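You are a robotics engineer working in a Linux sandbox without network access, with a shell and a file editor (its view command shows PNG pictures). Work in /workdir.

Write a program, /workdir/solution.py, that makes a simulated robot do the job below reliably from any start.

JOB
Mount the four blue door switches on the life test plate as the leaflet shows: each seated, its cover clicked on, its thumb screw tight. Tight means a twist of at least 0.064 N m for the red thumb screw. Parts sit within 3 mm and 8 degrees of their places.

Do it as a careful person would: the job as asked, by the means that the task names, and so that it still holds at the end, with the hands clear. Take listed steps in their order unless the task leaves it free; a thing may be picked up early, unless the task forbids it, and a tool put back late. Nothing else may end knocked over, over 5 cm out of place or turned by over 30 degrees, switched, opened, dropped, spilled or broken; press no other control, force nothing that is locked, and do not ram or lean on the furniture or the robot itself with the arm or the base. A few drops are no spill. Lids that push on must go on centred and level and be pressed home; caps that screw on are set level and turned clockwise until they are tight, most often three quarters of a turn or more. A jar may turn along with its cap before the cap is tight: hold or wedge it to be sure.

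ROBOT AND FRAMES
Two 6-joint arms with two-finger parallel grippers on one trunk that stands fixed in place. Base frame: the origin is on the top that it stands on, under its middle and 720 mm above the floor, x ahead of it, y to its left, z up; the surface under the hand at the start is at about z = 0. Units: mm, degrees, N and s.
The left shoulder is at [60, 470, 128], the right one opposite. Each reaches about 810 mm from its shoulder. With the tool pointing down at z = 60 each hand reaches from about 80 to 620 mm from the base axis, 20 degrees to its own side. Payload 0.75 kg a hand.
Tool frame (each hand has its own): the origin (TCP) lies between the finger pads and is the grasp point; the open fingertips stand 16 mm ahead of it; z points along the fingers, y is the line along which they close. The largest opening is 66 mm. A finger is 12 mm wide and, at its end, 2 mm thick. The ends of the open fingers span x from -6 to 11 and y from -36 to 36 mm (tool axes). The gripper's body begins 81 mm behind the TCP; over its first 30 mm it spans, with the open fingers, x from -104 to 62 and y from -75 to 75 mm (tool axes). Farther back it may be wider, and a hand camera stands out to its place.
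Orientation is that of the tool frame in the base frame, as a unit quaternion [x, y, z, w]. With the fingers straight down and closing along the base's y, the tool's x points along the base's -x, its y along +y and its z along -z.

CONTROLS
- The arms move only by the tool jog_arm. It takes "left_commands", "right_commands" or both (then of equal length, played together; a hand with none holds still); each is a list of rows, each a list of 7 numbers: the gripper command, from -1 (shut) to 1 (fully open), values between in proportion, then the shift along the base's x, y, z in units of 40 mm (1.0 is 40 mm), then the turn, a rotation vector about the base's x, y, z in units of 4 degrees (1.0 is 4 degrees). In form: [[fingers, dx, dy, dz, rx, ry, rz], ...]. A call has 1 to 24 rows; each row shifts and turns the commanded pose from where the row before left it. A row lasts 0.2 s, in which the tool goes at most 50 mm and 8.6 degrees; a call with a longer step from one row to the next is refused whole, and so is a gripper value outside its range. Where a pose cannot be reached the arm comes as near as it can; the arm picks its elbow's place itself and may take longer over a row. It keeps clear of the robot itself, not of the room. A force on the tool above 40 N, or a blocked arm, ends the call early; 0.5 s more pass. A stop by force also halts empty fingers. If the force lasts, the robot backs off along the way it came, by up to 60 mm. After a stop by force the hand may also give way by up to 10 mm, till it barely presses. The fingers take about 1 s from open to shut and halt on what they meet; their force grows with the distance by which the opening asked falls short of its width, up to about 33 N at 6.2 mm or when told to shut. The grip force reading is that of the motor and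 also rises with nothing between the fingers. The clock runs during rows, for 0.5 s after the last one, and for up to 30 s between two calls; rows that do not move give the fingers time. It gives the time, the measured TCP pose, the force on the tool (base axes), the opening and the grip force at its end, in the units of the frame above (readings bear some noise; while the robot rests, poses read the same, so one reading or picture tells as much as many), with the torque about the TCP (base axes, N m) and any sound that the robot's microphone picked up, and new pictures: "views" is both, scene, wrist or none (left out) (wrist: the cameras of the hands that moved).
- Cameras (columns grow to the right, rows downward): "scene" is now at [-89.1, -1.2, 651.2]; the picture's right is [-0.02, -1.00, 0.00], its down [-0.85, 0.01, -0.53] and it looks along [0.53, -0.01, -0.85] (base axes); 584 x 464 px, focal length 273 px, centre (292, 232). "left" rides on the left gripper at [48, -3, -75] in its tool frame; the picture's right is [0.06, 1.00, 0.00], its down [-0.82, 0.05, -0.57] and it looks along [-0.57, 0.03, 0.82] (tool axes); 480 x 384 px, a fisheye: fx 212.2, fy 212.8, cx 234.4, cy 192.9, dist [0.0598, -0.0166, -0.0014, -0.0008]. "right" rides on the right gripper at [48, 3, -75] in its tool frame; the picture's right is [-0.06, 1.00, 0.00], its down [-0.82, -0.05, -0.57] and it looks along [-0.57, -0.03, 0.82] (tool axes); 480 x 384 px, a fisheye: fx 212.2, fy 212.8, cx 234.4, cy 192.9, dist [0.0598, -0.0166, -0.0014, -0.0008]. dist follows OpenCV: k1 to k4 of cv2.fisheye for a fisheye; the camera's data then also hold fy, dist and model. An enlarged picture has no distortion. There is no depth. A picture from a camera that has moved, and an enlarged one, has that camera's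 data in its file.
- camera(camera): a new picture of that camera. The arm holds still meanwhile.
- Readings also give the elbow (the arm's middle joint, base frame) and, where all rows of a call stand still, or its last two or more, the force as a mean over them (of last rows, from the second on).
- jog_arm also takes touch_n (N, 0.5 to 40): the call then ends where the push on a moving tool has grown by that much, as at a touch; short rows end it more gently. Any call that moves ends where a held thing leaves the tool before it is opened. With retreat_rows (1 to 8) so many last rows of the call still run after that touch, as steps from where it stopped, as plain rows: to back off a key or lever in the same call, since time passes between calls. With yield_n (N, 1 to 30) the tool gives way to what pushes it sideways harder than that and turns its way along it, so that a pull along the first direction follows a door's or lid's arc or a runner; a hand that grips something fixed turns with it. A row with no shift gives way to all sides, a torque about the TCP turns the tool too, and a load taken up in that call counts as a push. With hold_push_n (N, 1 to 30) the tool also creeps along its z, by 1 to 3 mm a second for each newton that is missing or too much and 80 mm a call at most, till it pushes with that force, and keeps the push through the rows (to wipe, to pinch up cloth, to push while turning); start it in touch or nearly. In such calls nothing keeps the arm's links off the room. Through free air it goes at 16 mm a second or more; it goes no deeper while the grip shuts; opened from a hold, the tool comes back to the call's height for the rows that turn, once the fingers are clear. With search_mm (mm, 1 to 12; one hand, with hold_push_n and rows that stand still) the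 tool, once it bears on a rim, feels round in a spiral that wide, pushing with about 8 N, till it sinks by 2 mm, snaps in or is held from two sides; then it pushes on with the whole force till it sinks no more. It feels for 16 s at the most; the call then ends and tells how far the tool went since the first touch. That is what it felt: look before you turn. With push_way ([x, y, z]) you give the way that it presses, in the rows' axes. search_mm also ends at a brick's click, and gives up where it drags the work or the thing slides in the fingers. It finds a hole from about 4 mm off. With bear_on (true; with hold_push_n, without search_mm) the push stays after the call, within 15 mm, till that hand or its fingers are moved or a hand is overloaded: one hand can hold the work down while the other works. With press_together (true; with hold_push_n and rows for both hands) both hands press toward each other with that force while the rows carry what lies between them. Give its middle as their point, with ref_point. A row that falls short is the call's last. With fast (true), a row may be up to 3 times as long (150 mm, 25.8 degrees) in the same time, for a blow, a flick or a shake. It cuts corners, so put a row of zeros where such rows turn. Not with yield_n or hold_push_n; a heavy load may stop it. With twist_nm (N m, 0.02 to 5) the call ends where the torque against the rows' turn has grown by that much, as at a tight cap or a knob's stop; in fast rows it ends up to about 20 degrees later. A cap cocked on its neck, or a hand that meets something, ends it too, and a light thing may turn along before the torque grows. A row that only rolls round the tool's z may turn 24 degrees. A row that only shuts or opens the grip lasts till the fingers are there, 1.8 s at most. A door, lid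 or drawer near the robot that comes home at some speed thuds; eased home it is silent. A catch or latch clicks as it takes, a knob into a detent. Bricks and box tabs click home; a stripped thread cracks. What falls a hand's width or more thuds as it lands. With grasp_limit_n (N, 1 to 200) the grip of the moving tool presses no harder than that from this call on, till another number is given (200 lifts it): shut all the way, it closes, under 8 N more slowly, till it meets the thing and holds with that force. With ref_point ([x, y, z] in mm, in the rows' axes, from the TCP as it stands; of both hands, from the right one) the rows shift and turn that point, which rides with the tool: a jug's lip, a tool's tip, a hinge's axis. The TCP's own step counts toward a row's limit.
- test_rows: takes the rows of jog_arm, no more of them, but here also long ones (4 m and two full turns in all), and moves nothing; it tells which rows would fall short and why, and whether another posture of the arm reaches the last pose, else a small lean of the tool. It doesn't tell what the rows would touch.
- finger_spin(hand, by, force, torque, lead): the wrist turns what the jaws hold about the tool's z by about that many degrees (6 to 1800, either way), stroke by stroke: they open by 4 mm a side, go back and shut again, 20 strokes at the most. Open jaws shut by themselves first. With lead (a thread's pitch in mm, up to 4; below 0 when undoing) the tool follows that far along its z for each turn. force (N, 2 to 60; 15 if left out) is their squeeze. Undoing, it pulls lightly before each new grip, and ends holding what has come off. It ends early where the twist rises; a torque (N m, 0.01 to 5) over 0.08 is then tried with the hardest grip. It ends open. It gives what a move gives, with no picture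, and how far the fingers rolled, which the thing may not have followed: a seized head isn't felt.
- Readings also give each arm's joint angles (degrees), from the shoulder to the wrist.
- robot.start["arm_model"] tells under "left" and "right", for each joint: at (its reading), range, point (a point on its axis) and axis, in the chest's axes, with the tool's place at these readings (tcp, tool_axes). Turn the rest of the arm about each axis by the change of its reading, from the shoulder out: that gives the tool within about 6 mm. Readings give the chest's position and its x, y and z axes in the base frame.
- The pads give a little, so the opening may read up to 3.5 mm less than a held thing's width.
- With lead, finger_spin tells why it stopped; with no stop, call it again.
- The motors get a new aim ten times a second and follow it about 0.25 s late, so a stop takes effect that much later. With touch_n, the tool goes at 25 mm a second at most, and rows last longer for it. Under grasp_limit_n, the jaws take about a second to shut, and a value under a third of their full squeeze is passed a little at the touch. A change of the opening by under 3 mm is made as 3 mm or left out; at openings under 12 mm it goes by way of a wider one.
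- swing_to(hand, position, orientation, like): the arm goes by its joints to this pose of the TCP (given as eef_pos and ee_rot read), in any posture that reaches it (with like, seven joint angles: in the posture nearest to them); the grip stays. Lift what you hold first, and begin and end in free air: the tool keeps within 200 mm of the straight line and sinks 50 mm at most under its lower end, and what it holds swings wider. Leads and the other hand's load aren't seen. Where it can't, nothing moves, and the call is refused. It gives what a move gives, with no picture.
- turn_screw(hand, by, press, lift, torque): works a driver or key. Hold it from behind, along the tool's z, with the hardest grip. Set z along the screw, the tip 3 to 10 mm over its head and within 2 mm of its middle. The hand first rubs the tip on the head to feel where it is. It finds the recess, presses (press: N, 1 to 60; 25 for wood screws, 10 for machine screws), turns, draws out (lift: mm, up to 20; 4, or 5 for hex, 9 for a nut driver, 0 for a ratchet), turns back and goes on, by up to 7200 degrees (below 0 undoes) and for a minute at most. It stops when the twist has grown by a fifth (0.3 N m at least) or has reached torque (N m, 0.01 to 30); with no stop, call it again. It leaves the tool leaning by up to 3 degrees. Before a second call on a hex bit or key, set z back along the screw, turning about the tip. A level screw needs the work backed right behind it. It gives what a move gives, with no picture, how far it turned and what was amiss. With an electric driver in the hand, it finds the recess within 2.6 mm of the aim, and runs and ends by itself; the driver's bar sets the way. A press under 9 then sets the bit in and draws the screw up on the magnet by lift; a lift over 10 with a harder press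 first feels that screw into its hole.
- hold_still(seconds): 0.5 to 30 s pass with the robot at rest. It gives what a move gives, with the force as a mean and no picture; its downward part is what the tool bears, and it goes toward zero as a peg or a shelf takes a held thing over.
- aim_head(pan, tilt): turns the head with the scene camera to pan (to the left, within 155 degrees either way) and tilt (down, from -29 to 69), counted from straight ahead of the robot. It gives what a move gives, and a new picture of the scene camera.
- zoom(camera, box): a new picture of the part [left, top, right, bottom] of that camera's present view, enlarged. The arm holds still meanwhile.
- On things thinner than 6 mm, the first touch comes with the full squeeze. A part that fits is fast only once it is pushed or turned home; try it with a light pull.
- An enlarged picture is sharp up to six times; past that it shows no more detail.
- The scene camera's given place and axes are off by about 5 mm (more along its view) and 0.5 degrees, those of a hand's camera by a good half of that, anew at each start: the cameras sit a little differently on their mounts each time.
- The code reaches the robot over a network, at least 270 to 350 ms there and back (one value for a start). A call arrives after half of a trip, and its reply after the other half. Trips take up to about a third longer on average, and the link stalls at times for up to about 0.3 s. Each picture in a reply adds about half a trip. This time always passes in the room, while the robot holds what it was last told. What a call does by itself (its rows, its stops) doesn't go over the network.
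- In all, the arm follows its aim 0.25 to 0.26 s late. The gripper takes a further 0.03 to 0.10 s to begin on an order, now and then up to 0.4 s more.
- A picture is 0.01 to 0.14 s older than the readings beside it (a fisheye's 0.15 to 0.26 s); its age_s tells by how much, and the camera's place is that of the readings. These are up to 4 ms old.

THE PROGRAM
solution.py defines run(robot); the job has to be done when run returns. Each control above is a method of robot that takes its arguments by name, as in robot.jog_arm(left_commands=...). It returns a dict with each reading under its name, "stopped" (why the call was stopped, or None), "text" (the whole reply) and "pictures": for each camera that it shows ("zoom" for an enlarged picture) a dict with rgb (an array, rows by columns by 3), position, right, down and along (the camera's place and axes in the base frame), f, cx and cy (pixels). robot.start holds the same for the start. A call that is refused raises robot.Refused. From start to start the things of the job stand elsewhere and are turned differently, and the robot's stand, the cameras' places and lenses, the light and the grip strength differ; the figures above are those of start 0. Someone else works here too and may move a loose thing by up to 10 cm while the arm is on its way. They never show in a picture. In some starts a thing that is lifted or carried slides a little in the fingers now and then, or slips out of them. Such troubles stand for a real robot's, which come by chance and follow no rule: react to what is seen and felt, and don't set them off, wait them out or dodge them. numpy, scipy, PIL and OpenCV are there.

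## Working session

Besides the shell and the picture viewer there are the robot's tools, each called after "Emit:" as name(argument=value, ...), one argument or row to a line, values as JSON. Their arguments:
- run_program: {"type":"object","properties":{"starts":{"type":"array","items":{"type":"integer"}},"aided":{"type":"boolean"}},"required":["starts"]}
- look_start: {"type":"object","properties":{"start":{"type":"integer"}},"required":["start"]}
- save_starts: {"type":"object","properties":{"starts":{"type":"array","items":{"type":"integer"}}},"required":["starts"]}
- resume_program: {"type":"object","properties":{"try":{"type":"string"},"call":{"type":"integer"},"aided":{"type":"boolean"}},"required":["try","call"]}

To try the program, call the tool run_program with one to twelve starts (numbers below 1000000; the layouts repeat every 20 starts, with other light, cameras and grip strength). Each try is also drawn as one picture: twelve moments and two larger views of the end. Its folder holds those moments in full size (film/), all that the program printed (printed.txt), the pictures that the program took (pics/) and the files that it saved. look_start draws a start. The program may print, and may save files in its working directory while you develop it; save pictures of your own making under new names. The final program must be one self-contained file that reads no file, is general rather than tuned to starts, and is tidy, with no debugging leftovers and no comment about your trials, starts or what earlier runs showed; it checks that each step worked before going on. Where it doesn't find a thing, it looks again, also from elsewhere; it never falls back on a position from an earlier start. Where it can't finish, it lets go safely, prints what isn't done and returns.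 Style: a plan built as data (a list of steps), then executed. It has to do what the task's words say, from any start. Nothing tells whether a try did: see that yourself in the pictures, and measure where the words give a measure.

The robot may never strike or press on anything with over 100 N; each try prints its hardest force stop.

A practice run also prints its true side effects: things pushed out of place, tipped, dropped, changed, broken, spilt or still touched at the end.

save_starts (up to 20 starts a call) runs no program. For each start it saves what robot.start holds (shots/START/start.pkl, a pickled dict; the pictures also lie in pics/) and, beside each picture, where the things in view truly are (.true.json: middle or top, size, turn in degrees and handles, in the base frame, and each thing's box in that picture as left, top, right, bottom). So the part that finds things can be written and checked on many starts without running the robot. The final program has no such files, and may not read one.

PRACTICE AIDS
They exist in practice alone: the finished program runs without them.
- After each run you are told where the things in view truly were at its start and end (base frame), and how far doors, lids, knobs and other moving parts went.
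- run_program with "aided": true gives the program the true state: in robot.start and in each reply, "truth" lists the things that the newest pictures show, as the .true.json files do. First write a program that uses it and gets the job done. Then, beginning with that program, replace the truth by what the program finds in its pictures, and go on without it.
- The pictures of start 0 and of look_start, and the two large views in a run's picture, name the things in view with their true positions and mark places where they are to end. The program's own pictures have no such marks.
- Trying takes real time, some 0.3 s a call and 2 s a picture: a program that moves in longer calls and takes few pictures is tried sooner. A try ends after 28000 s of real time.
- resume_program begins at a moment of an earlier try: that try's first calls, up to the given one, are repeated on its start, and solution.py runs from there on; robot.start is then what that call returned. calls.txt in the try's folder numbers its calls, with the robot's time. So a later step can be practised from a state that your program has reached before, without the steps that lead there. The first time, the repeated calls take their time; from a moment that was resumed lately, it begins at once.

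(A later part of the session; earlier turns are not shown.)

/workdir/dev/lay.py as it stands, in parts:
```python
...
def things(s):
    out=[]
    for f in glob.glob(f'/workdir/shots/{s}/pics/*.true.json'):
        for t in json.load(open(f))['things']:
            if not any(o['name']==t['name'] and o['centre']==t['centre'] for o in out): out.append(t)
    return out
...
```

```bash
cd /workdir && cat mk.sh dev/hooks.py dev/spies.py dev/off.py dev/sub.py dev/dbg3.py; ls dev; ls runs | tail -20; df -h /workdir | tail -1
```

```text
#!/bin/bash
# usage: mk.sh 'extra args for dev_run'   - snapshot the sources and write a development solution.py
d=/workdir/snap/$(date +%H%M%S); mkdir -p $d; cp /workdir/src/*.py $d/
cat > /workdir/solution.py <<EOT
import os, sys
os.environ['SRC']='$d'; os.environ['OMP_NUM_THREADS']=os.environ['OPENBLAS_NUM_THREADS']='1'
sys.path.insert(0,'/workdir/dev')
import hooks
def run(robot): hooks.dev_run(robot,$1)
EOT
"""development wrapper: logs, overlays, checkpoints around the real program"""
import glob as _g, os, pickle, sys, time, io, traceback
_SRC=os.environ.get('SRC') or globals().get('_SRC','/workdir/src')
for _f in sorted(_g.glob(_SRC+'/[a-y]_*.py')): exec(compile(open(_f).read(),_f,'exec'))
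np.set_printoptions(precision=1,suppress=True,linewidth=220,floatmode='fixed')
LOG=[None]; CUR=dict(robot=None,pic=None,n=0,fit=None,job=None)
def log(*a):
    if LOG[0] is None: LOG[0]=open('dev.txt','w',buffering=1)
    r=CUR['robot']; print('%4d %6.1f'%(r.n if r else 0,r.clock if r else 0),*a,file=LOG[0])
class Logged:
    def __init__(s,robot,n=0): s._r=robot; s.n=n; s.clock=0; s.start=robot.start; s.Refused=robot.Refused; s.f=open('calls.pkl','wb')
    def __getattr__(s,name):
        def call(**kw):
            try: r=getattr(s._r,name)(**kw)
            except s.Refused as e:
                log('REFUSED',name,e); raise
            s.n+=1; s.clock=r.get('clock',s.clock)
            pickle.dump(dict(n=s.n,call=name,kw=kw,r={k:v for k,v in r.items() if k!='pictures'}),s.f); s.f.flush()
            extra=[l for l in r['text'].split('\n') if l and not l.startswith(('left_','right_','chest','head pan','clock','left joints allow','right joints allow'))]
            if name not in('zoom','camera','aim_head') and (extra or r['stopped']): log('    said',name,extra)
            return r
        return call
def tw(T): return np.r_[T[:3,3],rotvec(T)]
def draw(pic,body,frame,screens=(),img=None):
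    im=np.ascontiguousarray(pic.rgb[...,::-1]) if img is None else img
    t=Trace(pic,body,frame,screens)
    if len(t.index)<2: return im
    t.match(frame,1.5*t.tolerance)
    for p,g,o,s,l in zip(t.pixels,t.tangent,t.offset,t.strength,t.body.length[t.index]):
        c=(0,255,0) if abs(o)<t.tolerance and s>.25 else (0,255,255) if s>.25 and abs(o)<2*t.tolerance else (255,0,255)
        h=g*min(l*t.scale*.25,2.5)
        cv2.line(im,tuple(((p-h)*16).astype(int)),tuple(((p+h)*16).astype(int)),c,1,cv2.LINE_AA,4)
    return im
def show(name,pic,items,screens=()):
    im=pic.rgb[...,::-1].copy()
    for b,f in items: im=draw(pic,b,f,[s for s in list(screens)+list(items) if s[1] is not f],img=im)
    cv2.imwrite('o%04d_%s.jpg'%(CUR['robot'].n,name),im,[cv2.IMWRITE_JPEG_QUALITY,88])
# ---- checkpoints
def _named():
    d={n:globals()[n] for n in 'SWITCH COVER SCREW PLATE HOLDER CARRIER LEAFLET POLE ARM_BASE'.split()}
    for k in KINDS:
        d[k.name+'.body']=k.body
        for i,p in enumerate(k.pinches): d['%s.p%d'%(k.name,i)]=p
    d['robot']=CUR['robot']; return d
def dump(obj,path):
    ids={id(v):k for k,v in _named().items()}
    class P(pickle.Pickler):
        def persistent_id(s,o): return ids.get(id(o)) if o is not None else None
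    with open(path,'wb') as f: P(f).dump(obj)
def load(path):
    d=_named()
    class U(pickle.Unpickler):
        def persistent_load(s,k): return d[k]
        def find_class(s,m,n): return globals()[n] if m in('hooks','__main__') else super().find_class(m,n)
    return U(open(path,'rb')).load()
def wrap(owner,name):
    def deco(fn):
        orig=globals()[name] if owner is None else getattr(owner,name)
        new=lambda *a,**k:fn(orig,*a,**k)
        if owner is None: globals()[name]=new
        else: setattr(owner,name,new)
    return deco
def desc(m):
    if not m: return str(m)
    return '%s %s(%d,%d) p%d o%d t%d q%s->%s(%d,%d) t%d c%.1f'%(m.arm.side[0],m.part.kind.name[:2],*m.part.middle[:2],m.pinch is not m.part.kind.pinches[0],m.opening,tilt(m.tool),m.arm.solve(m.tool).round().astype(int),'M' if m.mounts else 'S',*apply(m.goal,m.part.kind.body.middle)[:2],tilt(m.goal@m.grasp),m.cost)
def pdesc(p): return '%s(%d,%d,%d|%d)'%(p.kind.name[:2],*p.middle,angle_between(p.frame[:3,2],UP))
def force(a): return np.array(a.reply[a.side+'_contact_force'])
exec(open('/workdir/dev/spies.py').read())
class Stop(BaseException): pass
def dev_run(robot,resume=None,steps=None,then=None):
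    robot=CUR['robot']=Logged(robot); done=set()
    if resume:
        robot.n,names,job=load(resume); done={s for s in PLAN if s.name in names}
    else: job=Job(robot)
    CUR.update(job=job,done=done,steps=steps)
    try:
        if then: return then(job)
        left=carry_out(job,done)
        log('END cpu %.0f'%time.process_time(),[s.name for s in left][:1]); print('not done: '+left[0].name if left else 'all done','at',robot.clock,'calls',robot.n)
    except Stop: print('stopped as asked')
    except BaseException:
        log(traceback.format_exc()); raise
FITS=[]
def keep(name,pic,arm,kind,*x):
    dump(((cv2.imencode('.png',pic.rgb)[1],pic.f,pic.centre,pic.frame),arm.pose,arm.opening,kind.name,*x),'k%04d_%s.pkl'%(CUR['robot'].n,name))
@wrap(Arm,'look')
def _(o,a,*x,**k):
    CUR['pic']=p=o(a,*x,**k); FITS.clear(); return p
@wrap(None,'fit')
def _(o,pic,body,*x,**k):
    f=o(pic,body,*x,**k); FITS.append((body,f)); return f
def bestq(body): 
    fs=[f for b,f in FITS if b is body]
    return best(fs) if fs else Fit(np.eye(4))
@wrap(None,'attempt')
def _(o,job,name,action,*args):
    names=[s.name for s in PLAN]
    if name in names:
        index=names.index(name)
        if CUR.get('steps') and index>=CUR['steps']: raise Stop()
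        dump((CUR['robot'].n,{s.name for s in CUR['done']},job),'ck%04d.pkl'%CUR['robot'].n)
        log('=====',index,name,'cpu %.0f'%time.process_time())
    def act(job,*args):
        try: action(job,*args)
        except (Trouble,job.robot.Refused) as e:
            log('TROUBLE',name,':',e); raise
    return o(job,name,act,*args)
@wrap(Bench,'pictures')
def _(o,b):
    CUR['scene']=r=o(b); return r
@wrap(Bench,'survey')
def _(o,b):
    t=time.process_time(); o(b)
    log('survey %.1fs'%(time.process_time()-t),'missing',[b.missing(k) for k in KINDS],' '.join(map(pdesc,b.loose)),'fixtures',len(b.fixtures))
    show('survey',CUR['scene'][1],[t for t in b.things() if t[0] not in(POLE,ARM_BASE,LEAFLET)])
    dump((b,[(p.rgb,p.f,p.centre,p.frame) for p in CUR['scene']]),'sv%04d.pkl'%CUR['robot'].n)
@wrap(Arm,'calibrate')
def _(o,a,seen,known):
    q=FITS[-1][1].quality; show('cal',CUR['pic'],[(PLATE,seen)],[a.fingers]); o(a,seen,known)
    log('  cal q%.2f'%q,'miss',tw(inv(known)@seen),'read',a.read.round().astype(int),'offsets',a.offsets)
@wrap(Arm,'measure_mount')
def _(o,a):
    q=o(a); log('  mount q%.2f'%q,tw(a.mount@inv(a.stated_mount))); return q
@wrap(Job,'choose')
def _(o,j,parts,home):
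    t=time.process_time(); m=o(j,parts,home); log('  choose',len(parts),desc(m),'%.1fs'%(time.process_time()-t)); return m
@wrap(Job,'inspect')
def _(o,j,a,part):
    before=part.frame; m0=part.middle
    try: o(j,a,part)
    finally:
        keep('inspect',CUR['pic'],a,part.kind,before,j.bench.things(part))
        f=bestq(part.kind.body)
        log('  inspect',pdesc(part),'q',' '.join('%.2f'%f.quality for b,f in FITS),'moved',part.middle-m0,rotvec(part.frame@inv(before)),'low %.1f'%part.kind.lowest(part.frame))
        show('inspect',CUR['pic'],[(part.kind.body,part.frame if part.frame is not before else f.frame)],[a.fingers])
@wrap(Job,'measure_grasp')
def _(o,j,m,pic):
    g=m.grasp; FITS.clear(); keep('hand',pic,m.arm,m.part.kind,g)
    try: o(j,m,pic)
    finally:
        c=apply(inv(g),m.pinch.centre); c2=apply(inv(m.grasp),m.pinch.centre)
        log('  in hand open %.1f'%m.arm.opening,'q',' '.join('%.2f'%f.quality for b,f in FITS),'change',c2-c,rotvec(inv(m.grasp)@g),'centre',c2)
        show('hand',pic,[(m.part.kind.body,m.arm.pose@inv(m.grasp))],[m.arm.fingers])
@wrap(Job,'sight')
def _(o,j,a,station,others=()):
    try: return o(j,a,station,others)
    finally:
        f=bestq(PLATE); at=shift(y=STATIONS[station],z=30)
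        log('  sight q%.2f'%f.quality,tw(inv(j.bench.plate@at)@f.frame@at),'q',a.read.round().astype(int))
        show('sight',CUR['pic'],[(PLATE,f.frame)],[a.fingers,*((p.kind.body,p.frame) for p in [*j.bench.mounted.values(),*others])])
@wrap(Job,'check')
def _(o,j,a,station,part,*x):
    try: return o(j,a,station,part,*x)
    finally:
        f=bestq(part.kind.body); home=j.bench.home(part.kind,station)
        log('  check q%.2f'%f.quality,inv(home)[:3,:3]@(part.middle-apply(home,part.kind.body.middle)),rotvec(inv(home)@part.frame) if part.kind is not SCREW else '%.1f'%angle_between(part.frame[:3,2],UP))
        show('check',CUR['pic'],[(part.kind.body,f.frame)],[a.fingers])
@wrap(Arm,'glide')
def _(o,a,goal,*x,**k):
    try: o(a,goal,*x,**k)
    finally: log('      glide z%.1f'%goal[2,3],'err',apply(a.pose,TIP)-apply(goal,TIP),'F',force(a),'open',a.opening)
@wrap(Arm,'travel')
def _(o,a,postures):
    t=CUR['robot'].clock
    try: o(a,postures)
    finally: log('    travel',a.side,len(postures),'to',a.pose[:3,3],'err',a.pose[:3,3]-a.tool(postures[-1])[:3,3],'%.1fs'%(CUR['robot'].clock-t))
@wrap(Arm,'anchor')
def _(o,a,aim=None):
    p=a.pose; f=force(a); o(a,aim); log('      anchor',a.side,'moved',tw(a.pose)[:3]-p[:3,3],rotvec(a.pose@inv(p)),'F',f,force(a))
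@wrap(Arm,'set_opening')
def _(o,a,w,**k):
    p=a.pose; o(a,w,**k); log('      opening',w,'->',a.opening,'moved',a.pose[:3,3]-p[:3,3],'F',force(a),'grip',a.reply[a.side+'_grasp_force'])
@wrap(Arm,'push_down')
def _(o,a,f,rows,**k):
    p=a.pose; o(a,f,rows,**k); log('    push',f,k,'moved',a.pose[:3,3]-p[:3,3],'snaps',a.snaps)
@wrap(Arm,'roll')
def _(o,a,*x,**k):
    p=a.pose; r=a.rolled
    try: o(a,*x,**k)
    finally: log('    roll %.0f -> %.0f'%(r,a.rolled),'moved',a.pose[:3,3]-p[:3,3],'M',a.reply[a.side+'_moment'][2],'F',force(a),'open',a.opening)
@wrap(Job,'lower')
def _(o,j,m,home):
    h=o(j,m,home); log('  lowered to',tw(inv(home)@m.arm.pose@inv(m.grasp))); return h
@wrap(Job,'recover')
def _(o,j):
    log('recover'); o(j)
@wrap(Bench,'add_parts')
def _(o,b,pic,expected=(),screens=()):
    if not screens: return o(b,pic,expected,screens)
    dump((b,(pic.rgb,pic.f,pic.centre,pic.frame),screens),'la%04d.pkl'%CUR['robot'].n)
    t=time.process_time(); o(b,pic,expected,screens)
    log('look around %.1fs'%(time.process_time()-t),'missing',[b.missing(k) for k in KINDS],' '.join(map(pdesc,b.loose)))
    show('around',pic,[t for t in b.things() if t[0] not in(POLE,ARM_BASE,LEAFLET)],screens)
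import sys,os; sys.path.insert(0,'/workdir/dev'); os.environ['OMP_NUM_THREADS']=os.environ['OPENBLAS_NUM_THREADS']='1'
from hooks import *
import hooks
class R: start=pickle.load(open('/workdir/shots/0/start.pkl','rb')); n=0; clock=0; Refused=KeyError
CUR['robot']=R; LOG[0]=sys.stdout
def kept(path):
    p,*rest=load(path); return (Picture(cv2.imdecode(p[0],1),*p[1:]),*rest)
KIND={k.name:k for k in KINDS}
def sub(path,pairs):
    s=open(path).read()
    for a,b in pairs:
        assert s.count(a)==1,(path,a,s.count(a))
        s=s.replace(a,b)
    open(path,'w').write(s)
from off import *
n,done,job=load('/workdir/runs/033_start25/ck0131.pkl')
b=job.bench; home=b.home(SWITCH,'FR'); arms=list(job.arms.values())
print([pdesc(p) for p in b.loose if p.kind is SWITCH])
part=[p for p in b.loose if p.kind is SWITCH and abs(p.middle[0]-375)<10][0]
for hop in range(4):
    print('yaw %.0f'%np.degrees(np.arctan2(part.frame[1,0],part.frame[0,0])),pdesc(part))
    for a in arms:
        ms=[m for m in ways_to_take(a,part,[]) if m.pinch is SWITCH.pinches[0]]
        if ms:
            on=mounting_effort(a,SWITCH,home@np.array([m.grasp for m in ms])); 
            print('  ',a.side,[(int(tilt(m.tool)),round(m.cost,1),round(o,1),round(float(crowding(a,[m.tool,m.hover],34,b.things(part))),1)) for m,o in zip(ms,on) if np.isfinite(o)])
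        print('  ',desc(plan_mounting(a,part,home,b.things(part),[])))
    m=plan_setting_down(arms,[m for a in arms for m in ways_to_take(a,part,[])],home,b.things(part)); print(desc(m))
    part.frame=m.goal
    if tilt(DOWN@m.goal)<5: part.frame=shift(9,0,-6)@m.goal@turn(y=29)
__pycache__
an1.py
an2.py
an3.py
base.py
body.pkl
body1.py
body2.py
cal1.pkl
cal1.py
cal2.py
core.py
data.py
dbg1.py
dbg2.py
dbg3.py
exp.py
exp_cal.py
exp_switch.py
fit1.pkl
fit1.py
fit2.pkl
fit2.py
fit3.pkl
fit3.py
fit4.py
hand1.py
hooks.py
lag1.py
lag2.py
lag3.py
lag4.py
lay.py
leaf1.py
off.py
plot.py
pm.py
seg1.py
sim_plan.py
spies.py
sub.py
sv1.py
sv2.py
026_start0
027_start0
028_start0
029_start0
029_start7
030_start0
030_start13
030_start16
030_start7
031_start0
031_start16
032_start16
033_start22
033_start23
033_start24
033_start25
033_start26
033_start28
033_start29
033_start30
/dev/vda        252G  4.4G   77G   6% /
```

```bash
cd /workdir && cat dev/sim_plan.py dev/lay.py dev/data.py; cat solution.py
```

```text
"""offline: survey + plan the whole job with perfect execution"""
from data import *
TRUE={0:(301,50),1:(301,50),2:(301,50),15:(301,50),4:(201,50),5:(201,50),7:(301,150),13:(251,50),16:(251,100)}
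class R: start=pickle.load(open('/workdir/shots/0/start.pkl','rb'))
def make(s):
    b=Bench(R); B,W=bench(s),whole(s); b.pictures=lambda:(W,B)
    f=find_plate(B); F=shift(*TRUE[s]); B.frame=W.frame=F@inv(shift(*f.frame[:3,3])@turn(z=rotvec(f.frame)[2]))@B.frame; b.plate=F
    t=time.time(); b.survey(); t1=time.time(); b.survey(); print('start',s,'survey %.1f %.1f'%(t1-t,time.time()-t1),[b.missing(k) for k in KINDS])
    return b
def desc(m):
    q=m.arm.solve(m.tool); q2=m.arm.solve(m.goal@m.grasp)
    return '%s %s(%d,%d) p%d o%d t%d->%s(%d,%d) t%d c%.1f'%(m.arm.side[0],m.part.kind.name[:2],*m.part.middle[:2],m.part.kind.pinches.index(m.pinch) if m.pinch is m.part.kind.pinches[0] else 1,m.opening,tilt(m.tool),'M' if m.mounts else 'S',*apply(m.goal,m.part.kind.body.middle)[:2],tilt(m.goal@m.grasp),m.cost)
def simulate(b,arms,quiet=False):
    n=0
    for kind in KINDS:
        for stn in STATIONS:
            home=b.home(kind,stn); log=[]; t=time.time()
            for hop in range(5):
                parts=[p for p in b.loose if p.kind is kind]
                ms=[m for p in parts for a in arms if (m:=plan_mounting(a,p,home,b.things(p),[]))]
                if not ms:
                    for p in parts:
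                        mv=[m for a in arms for m in ways_to_take(a,p,[])]
                        m=mv and plan_setting_down(arms,mv,home,b.things(p))
                        if m: ms=[m]; break
                if not ms: print('  STUCK',kind.name,[tw(p.frame).round() for p in parts]); return
                m=min(ms,key=lambda m:m.cost); log.append(desc(m)); m.part.frame=m.goal; n+=1
                if m.mounts: b.loose.remove(m.part); b.mounted[kind,stn]=m.part; break
            else: print('  LOOP')
            if not quiet or len(log)>1 or m.cost>12: print('  ',stn,' | '.join(log),'%.1fs'%(time.time()-t))
    print('  moves',n)
if __name__=='__main__':
    arms=[Arm(R,'left'),Arm(R,'right')]
    for s in [int(a) for a in sys.argv[1:]]: simulate(make(s),arms,True)
import json,glob
def things(s):
    out=[]
    for f in glob.glob(f'/workdir/shots/{s}/pics/*.true.json'):
        for t in json.load(open(f))['things']:
            if not any(o['name']==t['name'] and o['centre']==t['centre'] for o in out): out.append(t)
    return out
if __name__=='__main__':
  names=set()
  for s in range(20):
    T=things(s); names|={t['name'] for t in T}
    def f(n): return ' '.join('(%d,%d,%d|%d,%d)'%(*t['centre'],t['yaw'],t['tilt']) for t in T if n in t['name'])
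    print(s,'LEAF',f('leaflet'),'HOLD',f('holder'),f('rack'),'CAR',f('carrier'))
  print(names)
from core import *
import glob as _g
from lay import things
def bench(s):
    d=pickle.load(open('/workdir/runs/%s_start%d/log.pkl'%('012' if s==0 else '013',s),'rb'))
    b=d['bench']
    return Picture(*b) if isinstance(b,tuple) else Picture.of(b)
STARTS=(0,1,2,4,5,7,13,15,16)
if __name__=='__main__':
    for s in STARTS:
        P=bench(s); print(s,P.size,P.bright); cv2.imwrite(f'/tmp/b{s}.png',P.rgb[...,::-1])
def whole(s): return Picture.of(loadpic(sorted(_g.glob('/workdir/runs/%s_start%d/pics/*_scene.png'%('012' if s==0 else '013',s)))[-1]))
import os, sys
os.environ['SRC']='/workdir/snap/130804'; os.environ['OMP_NUM_THREADS']=os.environ['OPENBLAS_NUM_THREADS']='1'
sys.path.insert(0,'/workdir/dev')
import hooks
def run(robot): hooks.dev_run(robot,)
```

```bash
cd /workdir/dev && python3 lay.py; ls ../runs/033_start22 | head -50; ls ../runs/*/sv*.pkl | wc -l; python3 - <<'E'
from lay import *
for t in things(2): print(t)
E
```

```text
0 LEAF (587,-470,133|-90,0) HOLD   CAR 
1 LEAF  HOLD   CAR 
2 LEAF  HOLD   CAR 
3 LEAF (587,-470,133|-90,0) HOLD   CAR 
4 LEAF (493,139,133|-87,0) HOLD   CAR 
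5 LEAF  HOLD (318,50,8|-90,0)  CAR 
6 LEAF  HOLD   CAR 
7 LEAF  HOLD   CAR 
8 LEAF  HOLD (418,50,8|-90,0)  CAR 
9 LEAF  HOLD   CAR 
10 LEAF  HOLD (418,100,8|-90,0)  CAR 
11 LEAF (587,-470,133|-90,0) HOLD   CAR 
12 LEAF  HOLD (418,50,8|-90,0)  CAR 
13 LEAF  HOLD (368,50,8|-90,0)  CAR 
14 LEAF  HOLD (418,50,8|-90,0)  CAR 
15 LEAF  HOLD (418,50,8|-90,0)  CAR (343,250,8|-90,0)
16 LEAF (537,-420,133|-90,0) HOLD   CAR 
17 LEAF  HOLD (418,50,8|-90,0)  CAR 
18 LEAF  HOLD (418,100,8|-90,0)  CAR 
19 LEAF  HOLD   CAR (343,250,8|-90,0)
{'grey switch cover', 'boot tip', 'coil spring', 'switch plunger', 'brown switch housing', 'blue door switch', 'leaflet', 'switch carrier', 'red thumb screw', 'black rubber boot', 'screw holder'}
calls.pkl
calls.txt
ck0000.pkl
ck0006.pkl
ck0021.pkl
ck0041.pkl
ck0063.pkl
ck0099.pkl
ck0123.pkl
ck0153.pkl
ck0161.pkl
ck0208.pkl
ck0255.pkl
ck0302.pkl
ck0349.pkl
ck0375.pkl
ck0414.pkl
ck0446.pkl
ck0475.pkl
ck0503.pkl
ck0554.pkl
ck0588.pkl
ck0650.pkl
ck0677.pkl
ck0732.pkl
ck0778.pkl
ck0841.pkl
ck1119.pkl
ck1388.pkl
ck1659.pkl
ck1930.pkl
ck2203.pkl
ck2471.pkl
ck2567.pkl
dev.txt
film
film.png
k0075_inspect.pkl
k0082_hand.pkl
k0085_hand.pkl
k0091_hand.pkl
k0102_inspect.pkl
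k0112_hand.pkl
k0115_hand.pkl
k0126_inspect.pkl
k0135_hand.pkl
k0139_hand.pkl
k0145_hand.pkl
k0156_inspect.pkl
k0385_inspect.pkl
98
{'name': 'blue door switch', 'centre': [412.0, 161.0, 8.0], 'size': [45.0, 18.0, 28.0], 'yaw': -18.0, 'tilt': 29, 'foot_top_z': [-15.0, 31.0], 'box': [257, 182, 268, 194]}
{'name': 'blue door switch', 'centre': [150.0, 214.0, 14.0], 'size': [45.0, 18.0, 28.0], 'yaw': -38.0, 'tilt': 0, 'foot_top_z': [0.0, 28.0], 'box': [216, 252, 232, 269]}
{'name': 'blue door switch', 'centre': [329.0, 375.0, 8.0], 'size': [45.0, 18.0, 28.0], 'yaw': -138.0, 'tilt': 29, 'foot_top_z': [-15.0, 31.0], 'box': [183, 194, 195, 208]}
{'name': 'blue door switch', 'centre': [280.0, 208.0, 11.0], 'size': [45.0, 18.0, 28.0], 'yaw': 74.0, 'tilt': 14, 'foot_top_z': [-8.0, 30.0], 'box': [231, 215, 248, 226]}
{'name': 'grey switch cover', 'centre': [146.0, -42.0, 8.0], 'size': [50.0, 22.0, 15.0], 'yaw': -11.0, 'tilt': 0, 'foot_top_z': [0.0, 15.0], 'box': [314, 265, 326, 284]}
{'name': 'red thumb screw', 'centre': [376.0, -29.0, 10.0], 'size': [20.0, 20.0, 37.0], 'yaw': 104.0, 'tilt': 90, 'foot_top_z': [0.0, 20.0], 'box': [315, 199, 328, 205]}
{'name': 'grey switch cover', 'centre': [243.0, -158.0, 8.0], 'size': [50.0, 22.0, 15.0], 'yaw': 90.0, 'tilt': 0, 'foot_top_z': [0.0, 15.0], 'box': [355, 242, 373, 251]}
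{'name': 'red thumb screw', 'centre': [242.0, 93.0, 10.0], 'size': [20.0, 20.0, 37.0], 'yaw': -23.0, 'tilt': 90, 'foot_top_z': [0.0, 20.0], 'box': [270, 231, 279, 243]}
{'name': 'grey switch cover', 'centre': [157.0, 85.0, 8.0], 'size': [50.0, 22.0, 15.0], 'yaw': 8.0, 'tilt': 0, 'foot_top_z': [0.0, 15.0], 'box': [269, 256, 278, 274]}
{'name': 'red thumb screw', 'centre': [436.0, -68.0, 10.0], 'size': [20.0, 20.0, 37.0], 'yaw': -12.0, 'tilt': 90, 'foot_top_z': [0.0, 20.0], 'box': [330, 184, 337, 195]}
{'name': 'grey switch cover', 'centre': [347.0, -138.0, 8.0], 'size': [50.0, 22.0, 15.0], 'yaw': -17.0, 'tilt': 0, 'foot_top_z': [0.0, 15.0], 'box': [351, 208, 362, 223]}
{'name': 'red thumb screw', 'centre': [153.0, -175.0, 10.0], 'size': [20.0, 20.0, 37.0], 'yaw': 54.0, 'tilt': 90, 'foot_top_z': [0.0, 20.0], 'box': [365, 272, 379, 284]}
{'name': 'boot tip', 'centre': [334.0, -134.0, 18.0], 'handles': [[334.0, -134.0, 20.0]], 'moves': 'slides', 'axis': [0.0, 0.0, -1.0], 'now': 0.0, 'shut_open': [0.0, 4.0]}
{'name': 'switch plunger', 'centre': [277.0, 200.0, 34.0], 'handles': [[278.0, 201.0, 39.0]], 'moves': 'slides', 'axis': [-0.07, -0.24, -0.97], 'now': 0.0, 'shut_open': [0.0, 8.0]}
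{'name': 'switch plunger', 'centre': [409.0, 162.0, 32.0], 'handles': [[411.0, 161.0, 37.0]], 'moves': 'slides', 'axis': [-0.46, 0.15, -0.88], 'now': 0.0, 'shut_open': [0.0, 8.0]}
{'name': 'boot tip', 'centre': [243.0, -172.0, 18.0], 'handles': [[243.0, -172.0, 20.0]], 'moves': 'slides', 'axis': [0.0, 0.0, -1.0], 'now': 0.0, 'shut_open': [0.0, 4.0]}
```

```bash
cd /workdir && ls runs/033_start22/o*survey* | head -3; ls runs/033_start25/o*survey* | head; grep -n "survey\|TROUBLE\|look around" runs/033_start22/dev.txt | head -40
```

```text
runs/033_start22/o0021_survey.jpg
runs/033_start22/o0072_survey.jpg
runs/033_start22/o0168_survey.jpg
runs/033_start25/o0025_survey.jpg
runs/033_start25/o0078_survey.jpg
runs/033_start25/o0231_survey.jpg
runs/033_start25/o0381_survey.jpg
runs/033_start25/o0523_survey.jpg
runs/033_start25/o0617_survey.jpg
runs/033_start25/o0635_survey.jpg
runs/033_start25/o0903_survey.jpg
runs/033_start25/o1156_survey.jpg
runs/033_start25/o1447_survey.jpg
9:  21   14.6 survey 15.0s missing [0, 0, 0] sw(321,379,13|27) sw(408,166,12|29) sw(143,220,19|0) sw(155,231,8|82) sc(147,-168,9|90) sc(430,-61,9|90) sc(236,98,9|90) sc(370,-23,9|82) co(237,-151,9|1) co(341,-131,9|0) co(140,-36,9|0) co(151,91,9|0) fixtures 10
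51:  72  158.7 survey 11.9s missing [0, 0, 0] sw(321,379,13|26) sw(408,167,12|29) sw(144,220,19|0) sw(155,231,8|78) sc(147,-168,9|90) sc(431,-61,8|90) sc(236,98,8|90) sc(371,-23,9|82) co(237,-151,9|1) co(342,-131,8|0) co(140,-36,10|0) co(151,91,10|0) fixtures 10
158: 156  331.6 TROUBLE seat the switch at FL : the switch is not where it was
166: 168  345.9 survey 4.7s missing [1, 0, 0] sc(147,-169,8|90) sc(431,-61,7|90) sc(236,98,8|90) sc(371,-23,8|82) co(237,-151,9|1) co(342,-131,8|0) co(140,-36,10|0) co(151,91,10|0) fixtures 10
169: 171  360.8 look around 0.0s missing [1, 0, 0] sc(147,-169,8|90) sc(431,-61,7|90) sc(236,98,8|90) sc(371,-23,8|82) co(237,-151,9|1) co(342,-131,8|0) co(140,-36,10|0) co(151,91,10|0)
172: 174  365.1 look around 0.0s missing [1, 0, 0] sc(147,-169,8|90) sc(431,-61,7|90) sc(236,98,8|90) sc(371,-23,8|82) co(237,-151,9|1) co(342,-131,8|0) co(140,-36,10|0) co(151,91,10|0)
175: 177  370.0 look around 0.0s missing [1, 0, 0] sc(147,-169,8|90) sc(431,-61,7|90) sc(236,98,8|90) sc(371,-23,8|82) co(237,-151,9|1) co(342,-131,8|0) co(140,-36,10|0) co(151,91,10|0)
178: 180  373.8 look around 0.0s missing [1, 0, 0] sc(147,-169,8|90) sc(431,-61,7|90) sc(236,98,8|90) sc(371,-23,8|82) co(237,-151,9|1) co(342,-131,8|0) co(140,-36,10|0) co(151,91,10|0)
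181: 183  379.4 look around 0.0s missing [1, 0, 0] sc(147,-169,8|90) sc(431,-61,7|90) sc(236,98,8|90) sc(371,-23,8|82) co(237,-151,9|1) co(342,-131,8|0) co(140,-36,10|0) co(151,91,10|0)
184: 186  385.9 look around 0.0s missing [1, 0, 0] sc(147,-169,8|90) sc(431,-61,7|90) sc(236,98,8|90) sc(371,-23,8|82) co(237,-151,9|1) co(342,-131,8|0) co(140,-36,10|0) co(151,91,10|0)
189: 191  396.8 look around 0.0s missing [1, 0, 0] sc(147,-169,8|90) sc(431,-61,7|90) sc(236,98,8|90) sc(371,-23,8|82) co(237,-151,9|1) co(342,-131,8|0) co(140,-36,10|0) co(151,91,10|0)
194: 196  410.1 look around 0.0s missing [1, 0, 0] sc(147,-169,8|90) sc(431,-61,7|90) sc(236,98,8|90) sc(371,-23,8|82) co(237,-151,9|1) co(342,-131,8|0) co(140,-36,10|0) co(151,91,10|0)
199: 201  420.8 look around 0.0s missing [1, 0, 0] sc(147,-169,8|90) sc(431,-61,7|90) sc(236,98,8|90) sc(371,-23,8|82) co(237,-151,9|1) co(342,-131,8|0) co(140,-36,10|0) co(151,91,10|0)
202: 204  425.3 look around 0.0s missing [1, 0, 0] sc(147,-169,8|90) sc(431,-61,7|90) sc(236,98,8|90) sc(371,-23,8|82) co(237,-151,9|1) co(342,-131,8|0) co(140,-36,10|0) co(151,91,10|0)
204: 204  425.3 TROUBLE seat the switch at FL : no switch is in view
211: 215  433.3 survey 4.6s missing [1, 0, 0] sc(148,-169,8|90) sc(432,-61,6|90) sc(237,99,7|90) sc(371,-23,8|82) co(237,-151,9|1) co(342,-131,8|0) co(140,-36,11|0) co(150,91,11|0) fixtures 10
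214: 218  449.9 look around 0.0s missing [1, 0, 0] sc(148,-169,8|90) sc(432,-61,6|90) sc(237,99,7|90) sc(371,-23,8|82) co(237,-151,9|1) co(342,-131,8|0) co(140,-36,11|0) co(150,91,11|0)
219: 223  461.8 look around 0.0s missing [1, 0, 0] sc(148,-169,8|90) sc(432,-61,6|90) sc(237,99,7|90) sc(371,-23,8|82) co(237,-151,9|1) co(342,-131,8|0) co(140,-36,11|0) co(150,91,11|0)
224: 228  472.6 look around 0.0s missing [1, 0, 0] sc(148,-169,8|90) sc(432,-61,6|90) sc(237,99,7|90) sc(371,-23,8|82) co(237,-151,9|1) co(342,-131,8|0) co(140,-36,11|0) co(150,91,11|0)
227: 231  477.8 look around 0.0s missing [1, 0, 0] sc(148,-169,8|90) sc(432,-61,6|90) sc(237,99,7|90) sc(371,-23,8|82) co(237,-151,9|1) co(342,-131,8|0) co(140,-36,11|0) co(150,91,11|0)
232: 236  491.8 look around 0.0s missing [1, 0, 0] sc(148,-169,8|90) sc(432,-61,6|90) sc(237,99,7|90) sc(371,-23,8|82) co(237,-151,9|1) co(342,-131,8|0) co(140,-36,11|0) co(150,91,11|0)
235: 239  497.4 look around 0.0s missing [1, 0, 0] sc(148,-169,8|90) sc(432,-61,6|90) sc(237,99,7|90) sc(371,-23,8|82) co(237,-151,9|1) co(342,-131,8|0) co(140,-36,11|0) co(150,91,11|0)
238: 242  501.2 look around 0.0s missing [1, 0, 0] sc(148,-169,8|90) sc(432,-61,6|90) sc(237,99,7|90) sc(371,-23,8|82) co(237,-151,9|1) co(342,-131,8|0) co(140,-36,11|0) co(150,91,11|0)
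241: 245  505.8 look around 0.0s missing [1, 0, 0] sc(148,-169,8|90) sc(432,-61,6|90) sc(237,99,7|90) sc(371,-23,8|82) co(237,-151,9|1) co(342,-131,8|0) co(140,-36,11|0) co(150,91,11|0)
244: 248  510.6 look around 0.0s missing [1, 0, 0] sc(148,-169,8|90) sc(432,-61,6|90) sc(237,99,7|90) sc(371,-23,8|82) co(237,-151,9|1) co(342,-131,8|0) co(140,-36,11|0) co(150,91,11|0)
247: 251  514.7 look around 0.0s missing [1, 0, 0] sc(148,-169,8|90) sc(432,-61,6|90) sc(237,99,7|90) sc(371,-23,8|82) co(237,-151,9|1) co(342,-131,8|0) co(140,-36,11|0) co(150,91,11|0)
249: 251  514.7 TROUBLE seat the switch at FL : no switch is in view
256: 262  521.9 survey 3.4s missing [1, 0, 0] sc(148,-169,8|90) sc(433,-61,5|90) sc(237,99,7|90) sc(371,-23,8|82) co(237,-151,9|2) co(342,-131,8|0) co(140,-36,11|0) co(150,91,11|0) fixtures 10
259: 265  533.7 look around 0.0s missing [1, 0, 0] sc(148,-169,8|90) sc(433,-61,5|90) sc(237,99,7|90) sc(371,-23,8|82) co(237,-151,9|2) co(342,-131,8|0) co(140,-36,11|0) co(150,91,11|0)
262: 268  538.0 look around 0.0s missing [1, 0, 0] sc(148,-169,8|90) sc(433,-61,5|90) sc(237,99,7|90) sc(371,-23,8|82) co(237,-151,9|2) co(342,-131,8|0) co(140,-36,11|0) co(150,91,11|0)
265: 271  542.6 look around 0.0s missing [1, 0, 0] sc(148,-169,8|90) sc(433,-61,5|90) sc(237,99,7|90) sc(371,-23,8|82) co(237,-151,9|2) co(342,-131,8|0) co(140,-36,11|0) co(150,91,11|0)
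268: 274  546.8 look around 0.0s missing [1, 0, 0] sc(148,-169,8|90) sc(433,-61,5|90) sc(237,99,7|90) sc(371,-23,8|82) co(237,-151,9|2) co(342,-131,8|0) co(140,-36,11|0) co(150,91,11|0)
271: 277  550.5 look around 0.0s missing [1, 0, 0] sc(148,-169,8|90) sc(433,-61,5|90) sc(237,99,7|90) sc(371,-23,8|82) co(237,-151,9|2) co(342,-131,8|0) co(140,-36,11|0) co(150,91,11|0)
274: 280  556.0 look around 0.0s missing [1, 0, 0] sc(148,-169,8|90) sc(433,-61,5|90) sc(237,99,7|90) sc(371,-23,8|82) co(237,-151,9|2) co(342,-131,8|0) co(140,-36,11|0) co(150,91,11|0)
279: 285  569.5 look around 0.0s missing [1, 0, 0] sc(148,-169,8|90) sc(433,-61,5|90) sc(237,99,7|90) sc(371,-23,8|82) co(237,-151,9|2) co(342,-131,8|0) co(140,-36,11|0) co(150,91,11|0)
284: 290  582.4 look around 0.0s missing [1, 0, 0] sc(148,-169,8|90) sc(433,-61,5|90) sc(237,99,7|90) sc(371,-23,8|82) co(237,-151,9|2) co(342,-131,8|0) co(140,-36,11|0) co(150,91,11|0)
289: 295  593.3 look around 0.0s missing [1, 0, 0] sc(148,-169,8|90) sc(433,-61,5|90) sc(237,99,7|90) sc(371,-23,8|82) co(237,-151,9|2) co(342,-131,8|0) co(140,-36,11|0) co(150,91,11|0)
292: 298  597.7 look around 0.0s missing [1, 0, 0] sc(148,-169,8|90) sc(433,-61,5|90) sc(237,99,7|90) sc(371,-23,8|82) co(237,-151,9|2) co(342,-131,8|0) co(140,-36,11|0) co(150,91,11|0)
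294: 298  597.7 TROUBLE seat the switch at FL : no switch is in view
301: 309  605.6 survey 4.5s missing [1, 0, 0] sc(148,-169,8|90) sc(433,-61,4|90) sc(237,99,6|90) sc(372,-23,8|81) co(237,-151,9|1) co(342,-131,8|0) co(139,-36,12|0) co(150,90,12|0) fixtures 10
```

View /workdir/runs/033_start22/o0021_survey.jpg

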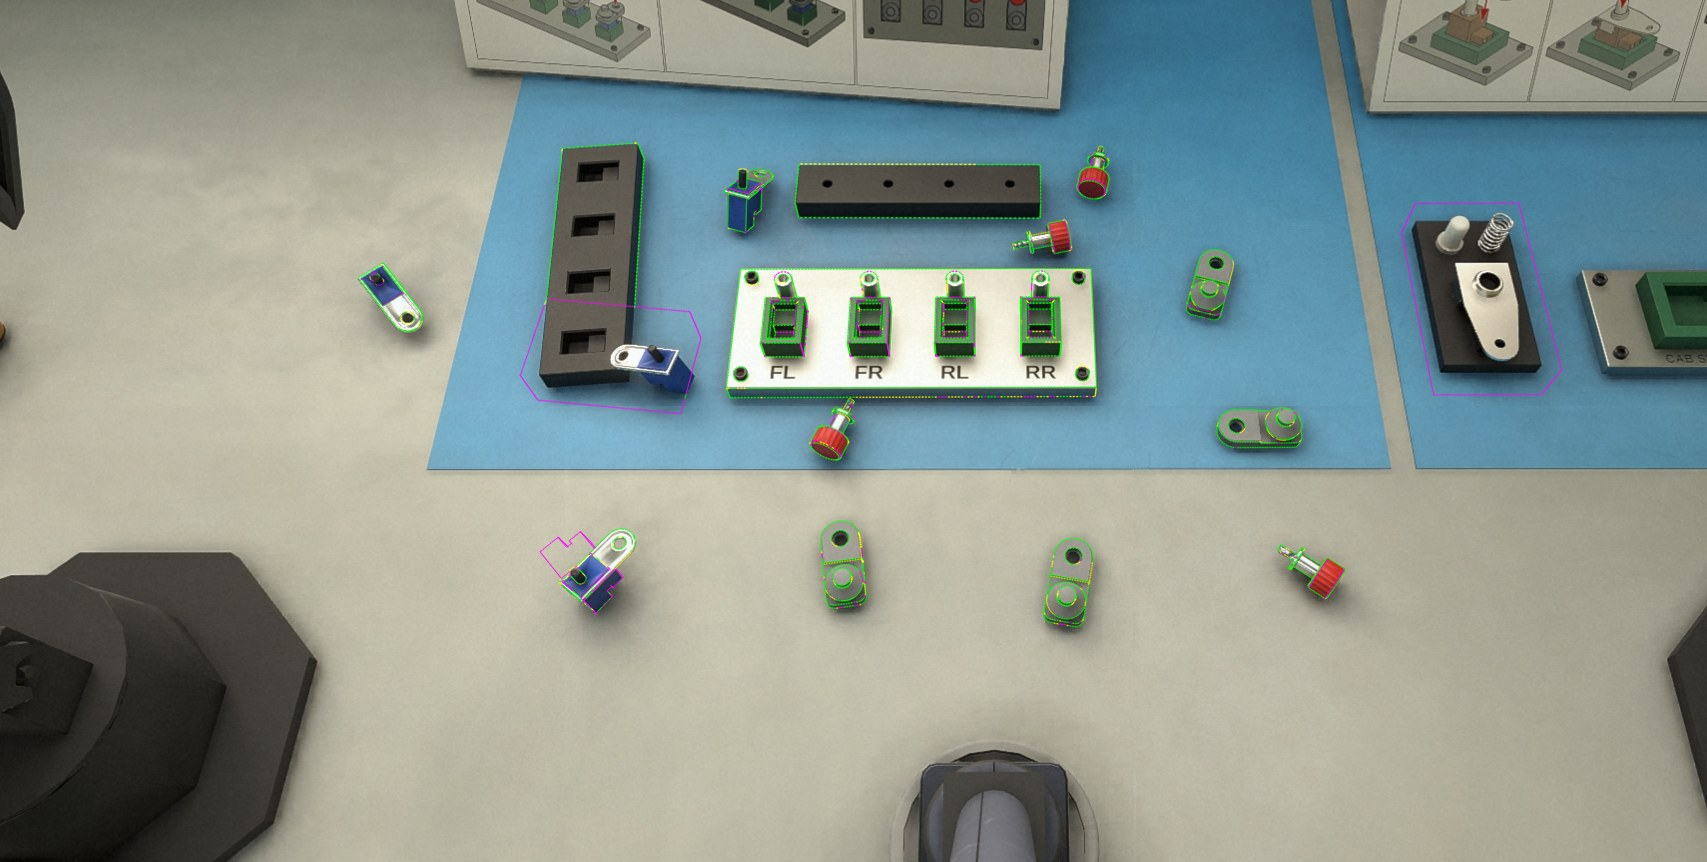

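```bash
cd /workdir && for s in 22 23 24 25 26 28 29 30; do echo "== $s"; grep -n "TROUBLE" runs/033_start$s/dev.txt | cut -c1-170 | awk -F'TROUBLE' '{c[$2]++; if(c[$2]<=2) print $0}'; done; grep -B8 "slipped" runs/03*/dev.txt | cut -c1-220 | head -120
```

```text
== 22
158: 156  331.6 TROUBLE seat the switch at FL : the switch is not where it was
204: 204  425.3 TROUBLE seat the switch at FL : no switch is in view
249: 251  514.7 TROUBLE seat the switch at FL : no switch is in view
363: 371  724.6 TROUBLE seat the switch at FL : no switch is within reach
876: 836 1634.2 TROUBLE tighten the screw at FR : the screw does not sit at its place
1179:1113 2216.0 TROUBLE put in the screw at FR : the screw does not go into its place
1474:1382 2771.5 TROUBLE put in the screw at FR : the screw does not go into its place
2755:2553 5140.3 TROUBLE put in the screw at FR : the screw does not show in the fingers
== 23
308: 289  569.3 TROUBLE click on the cover at FL : the part slipped out of the right hand
== 24
290: 276  577.2 TROUBLE click on the cover at FR : the part slipped out of the right hand
516: 485 1009.4 TROUBLE put in the screw at RL : the fingers do not get round the screw
537: 508 1056.4 TROUBLE put in the screw at RL : the fingers do not get round the screw
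== 25
212: 217  419.1 TROUBLE seat the switch at FR : the switch does not go into its place
626: 603 1128.9 TROUBLE tighten the screw at RR : the screw does not sit at its place
638: 621 1163.2 TROUBLE put in the screw at RR : the screw is not where it was
925: 888 1732.2 TROUBLE put in the screw at RR : the screw does not go into its place
1194:1141 2246.7 TROUBLE put in the screw at RR : the screw does not go into its place
== 26
156: 160  365.6 TROUBLE seat the switch at FL : the fingers do not get round the switch
177: 183  411.6 TROUBLE seat the switch at FL : the fingers do not get round the switch
307: 309  660.1 TROUBLE click on the cover at RL : the cover is not where it was
== 28
242: 234  491.7 TROUBLE click on the cover at FR : the cover is not where it was
== 29
== 30
153: 155  350.1 TROUBLE seat the switch at FL : the switch does not show in the fingers
490: 468  953.0 TROUBLE tighten the screw at RR : the screw does not sit at its place
790: 742 1515.0 TROUBLE put in the screw at RR : the screw does not go into its place
1090:1016 2079.2 TROUBLE put in the screw at RR : the screw does not go into its place
runs/033_start23/dev.txt- 283  556.9       glide z18.1 err [-0.8  2.0  1.7] F [-2.0  0.5  1.7] open 33.5
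runs/033_start23/dev.txt- 284  558.1       glide z18.1 err [-1.2  1.6  1.3] F [-1.3  0.0  0.7] open 33.5
runs/033_start23/dev.txt- 285  559.3       glide z18.1 err [-0.8  1.3  0.6] F [-0.4  2.0  2.6] open 33.2
runs/033_start23/dev.txt- 286  560.6       opening 0 -> 21.7 moved [ 0.5 -1.2 -0.1] F [0.7 0.2 2.2] grip 33.2
runs/033_start23/dev.txt- 287  562.6       glide z54.1 err [-0.1 -0.7  0.9] F [ 0.0  0.3 -2.1] open 21.7
runs/033_start23/dev.txt- 288  562.6   in hand open 21.7 q 0.76 0.76 change [-0.3 -0.2  0.6] [-0.2  0.5  0.2] centre [ 2.2 -0.2 14.9]
runs/033_start23/dev.txt- 289  569.3     said jog_arm ['heard: thud', 'stopped in row 19 (right hand): the held thing left the tool; the commanded pose is now the measured one']
runs/033_start23/dev.txt- 289  569.3     travel right 3 to [207.7 -51.0  47.1] err [-2.2 -1.3 -0.3] 6.7s
runs/033_start23/dev.txt: 289  569.3 TROUBLE click on the cover at FL : the part slipped out of the right hand
--
runs/033_start24/dev.txt- 270  568.0       glide z29.7 err [ 0.7 -0.4  0.6] F [0.3 0.4 1.3] open 38.8
runs/033_start24/dev.txt- 271  569.5       glide z21.0 err [0.2 0.1 0.3] F [0.9 0.6 1.5] open 38.8
runs/033_start24/dev.txt- 272  570.9       glide z18.1 err [ 0.8 -0.0  0.2] F [0.0 0.5 2.0] open 38.8
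runs/033_start24/dev.txt- 273  572.3       opening 0 -> 21.7 moved [-0.9 -0.7 -1.1] F [0.6 0.6 4.4] grip 33.3
runs/033_start24/dev.txt- 274  574.5       glide z54.1 err [ 1.0 -0.9  0.1] F [ 0.6 -0.7 -2.2] open 21.7
runs/033_start24/dev.txt- 275  574.5   in hand open 21.7 q 0.86 0.86 change [-0.2 -0.2 -0.6] [-0.8 -0.5  0.5] centre [ 2.3 -0.2 12.9]
runs/033_start24/dev.txt- 276  577.2     said jog_arm ['stopped in row 4 (right hand): the held thing left the tool; the commanded pose is now the measured one']
runs/033_start24/dev.txt- 276  577.2     travel right 1 to [ 175.6 -126.4   52.2] err [-34.0 -11.7   7.4] 2.7s
runs/033_start24/dev.txt: 276  577.2 TROUBLE click on the cover at FR : the part slipped out of the right hand
```

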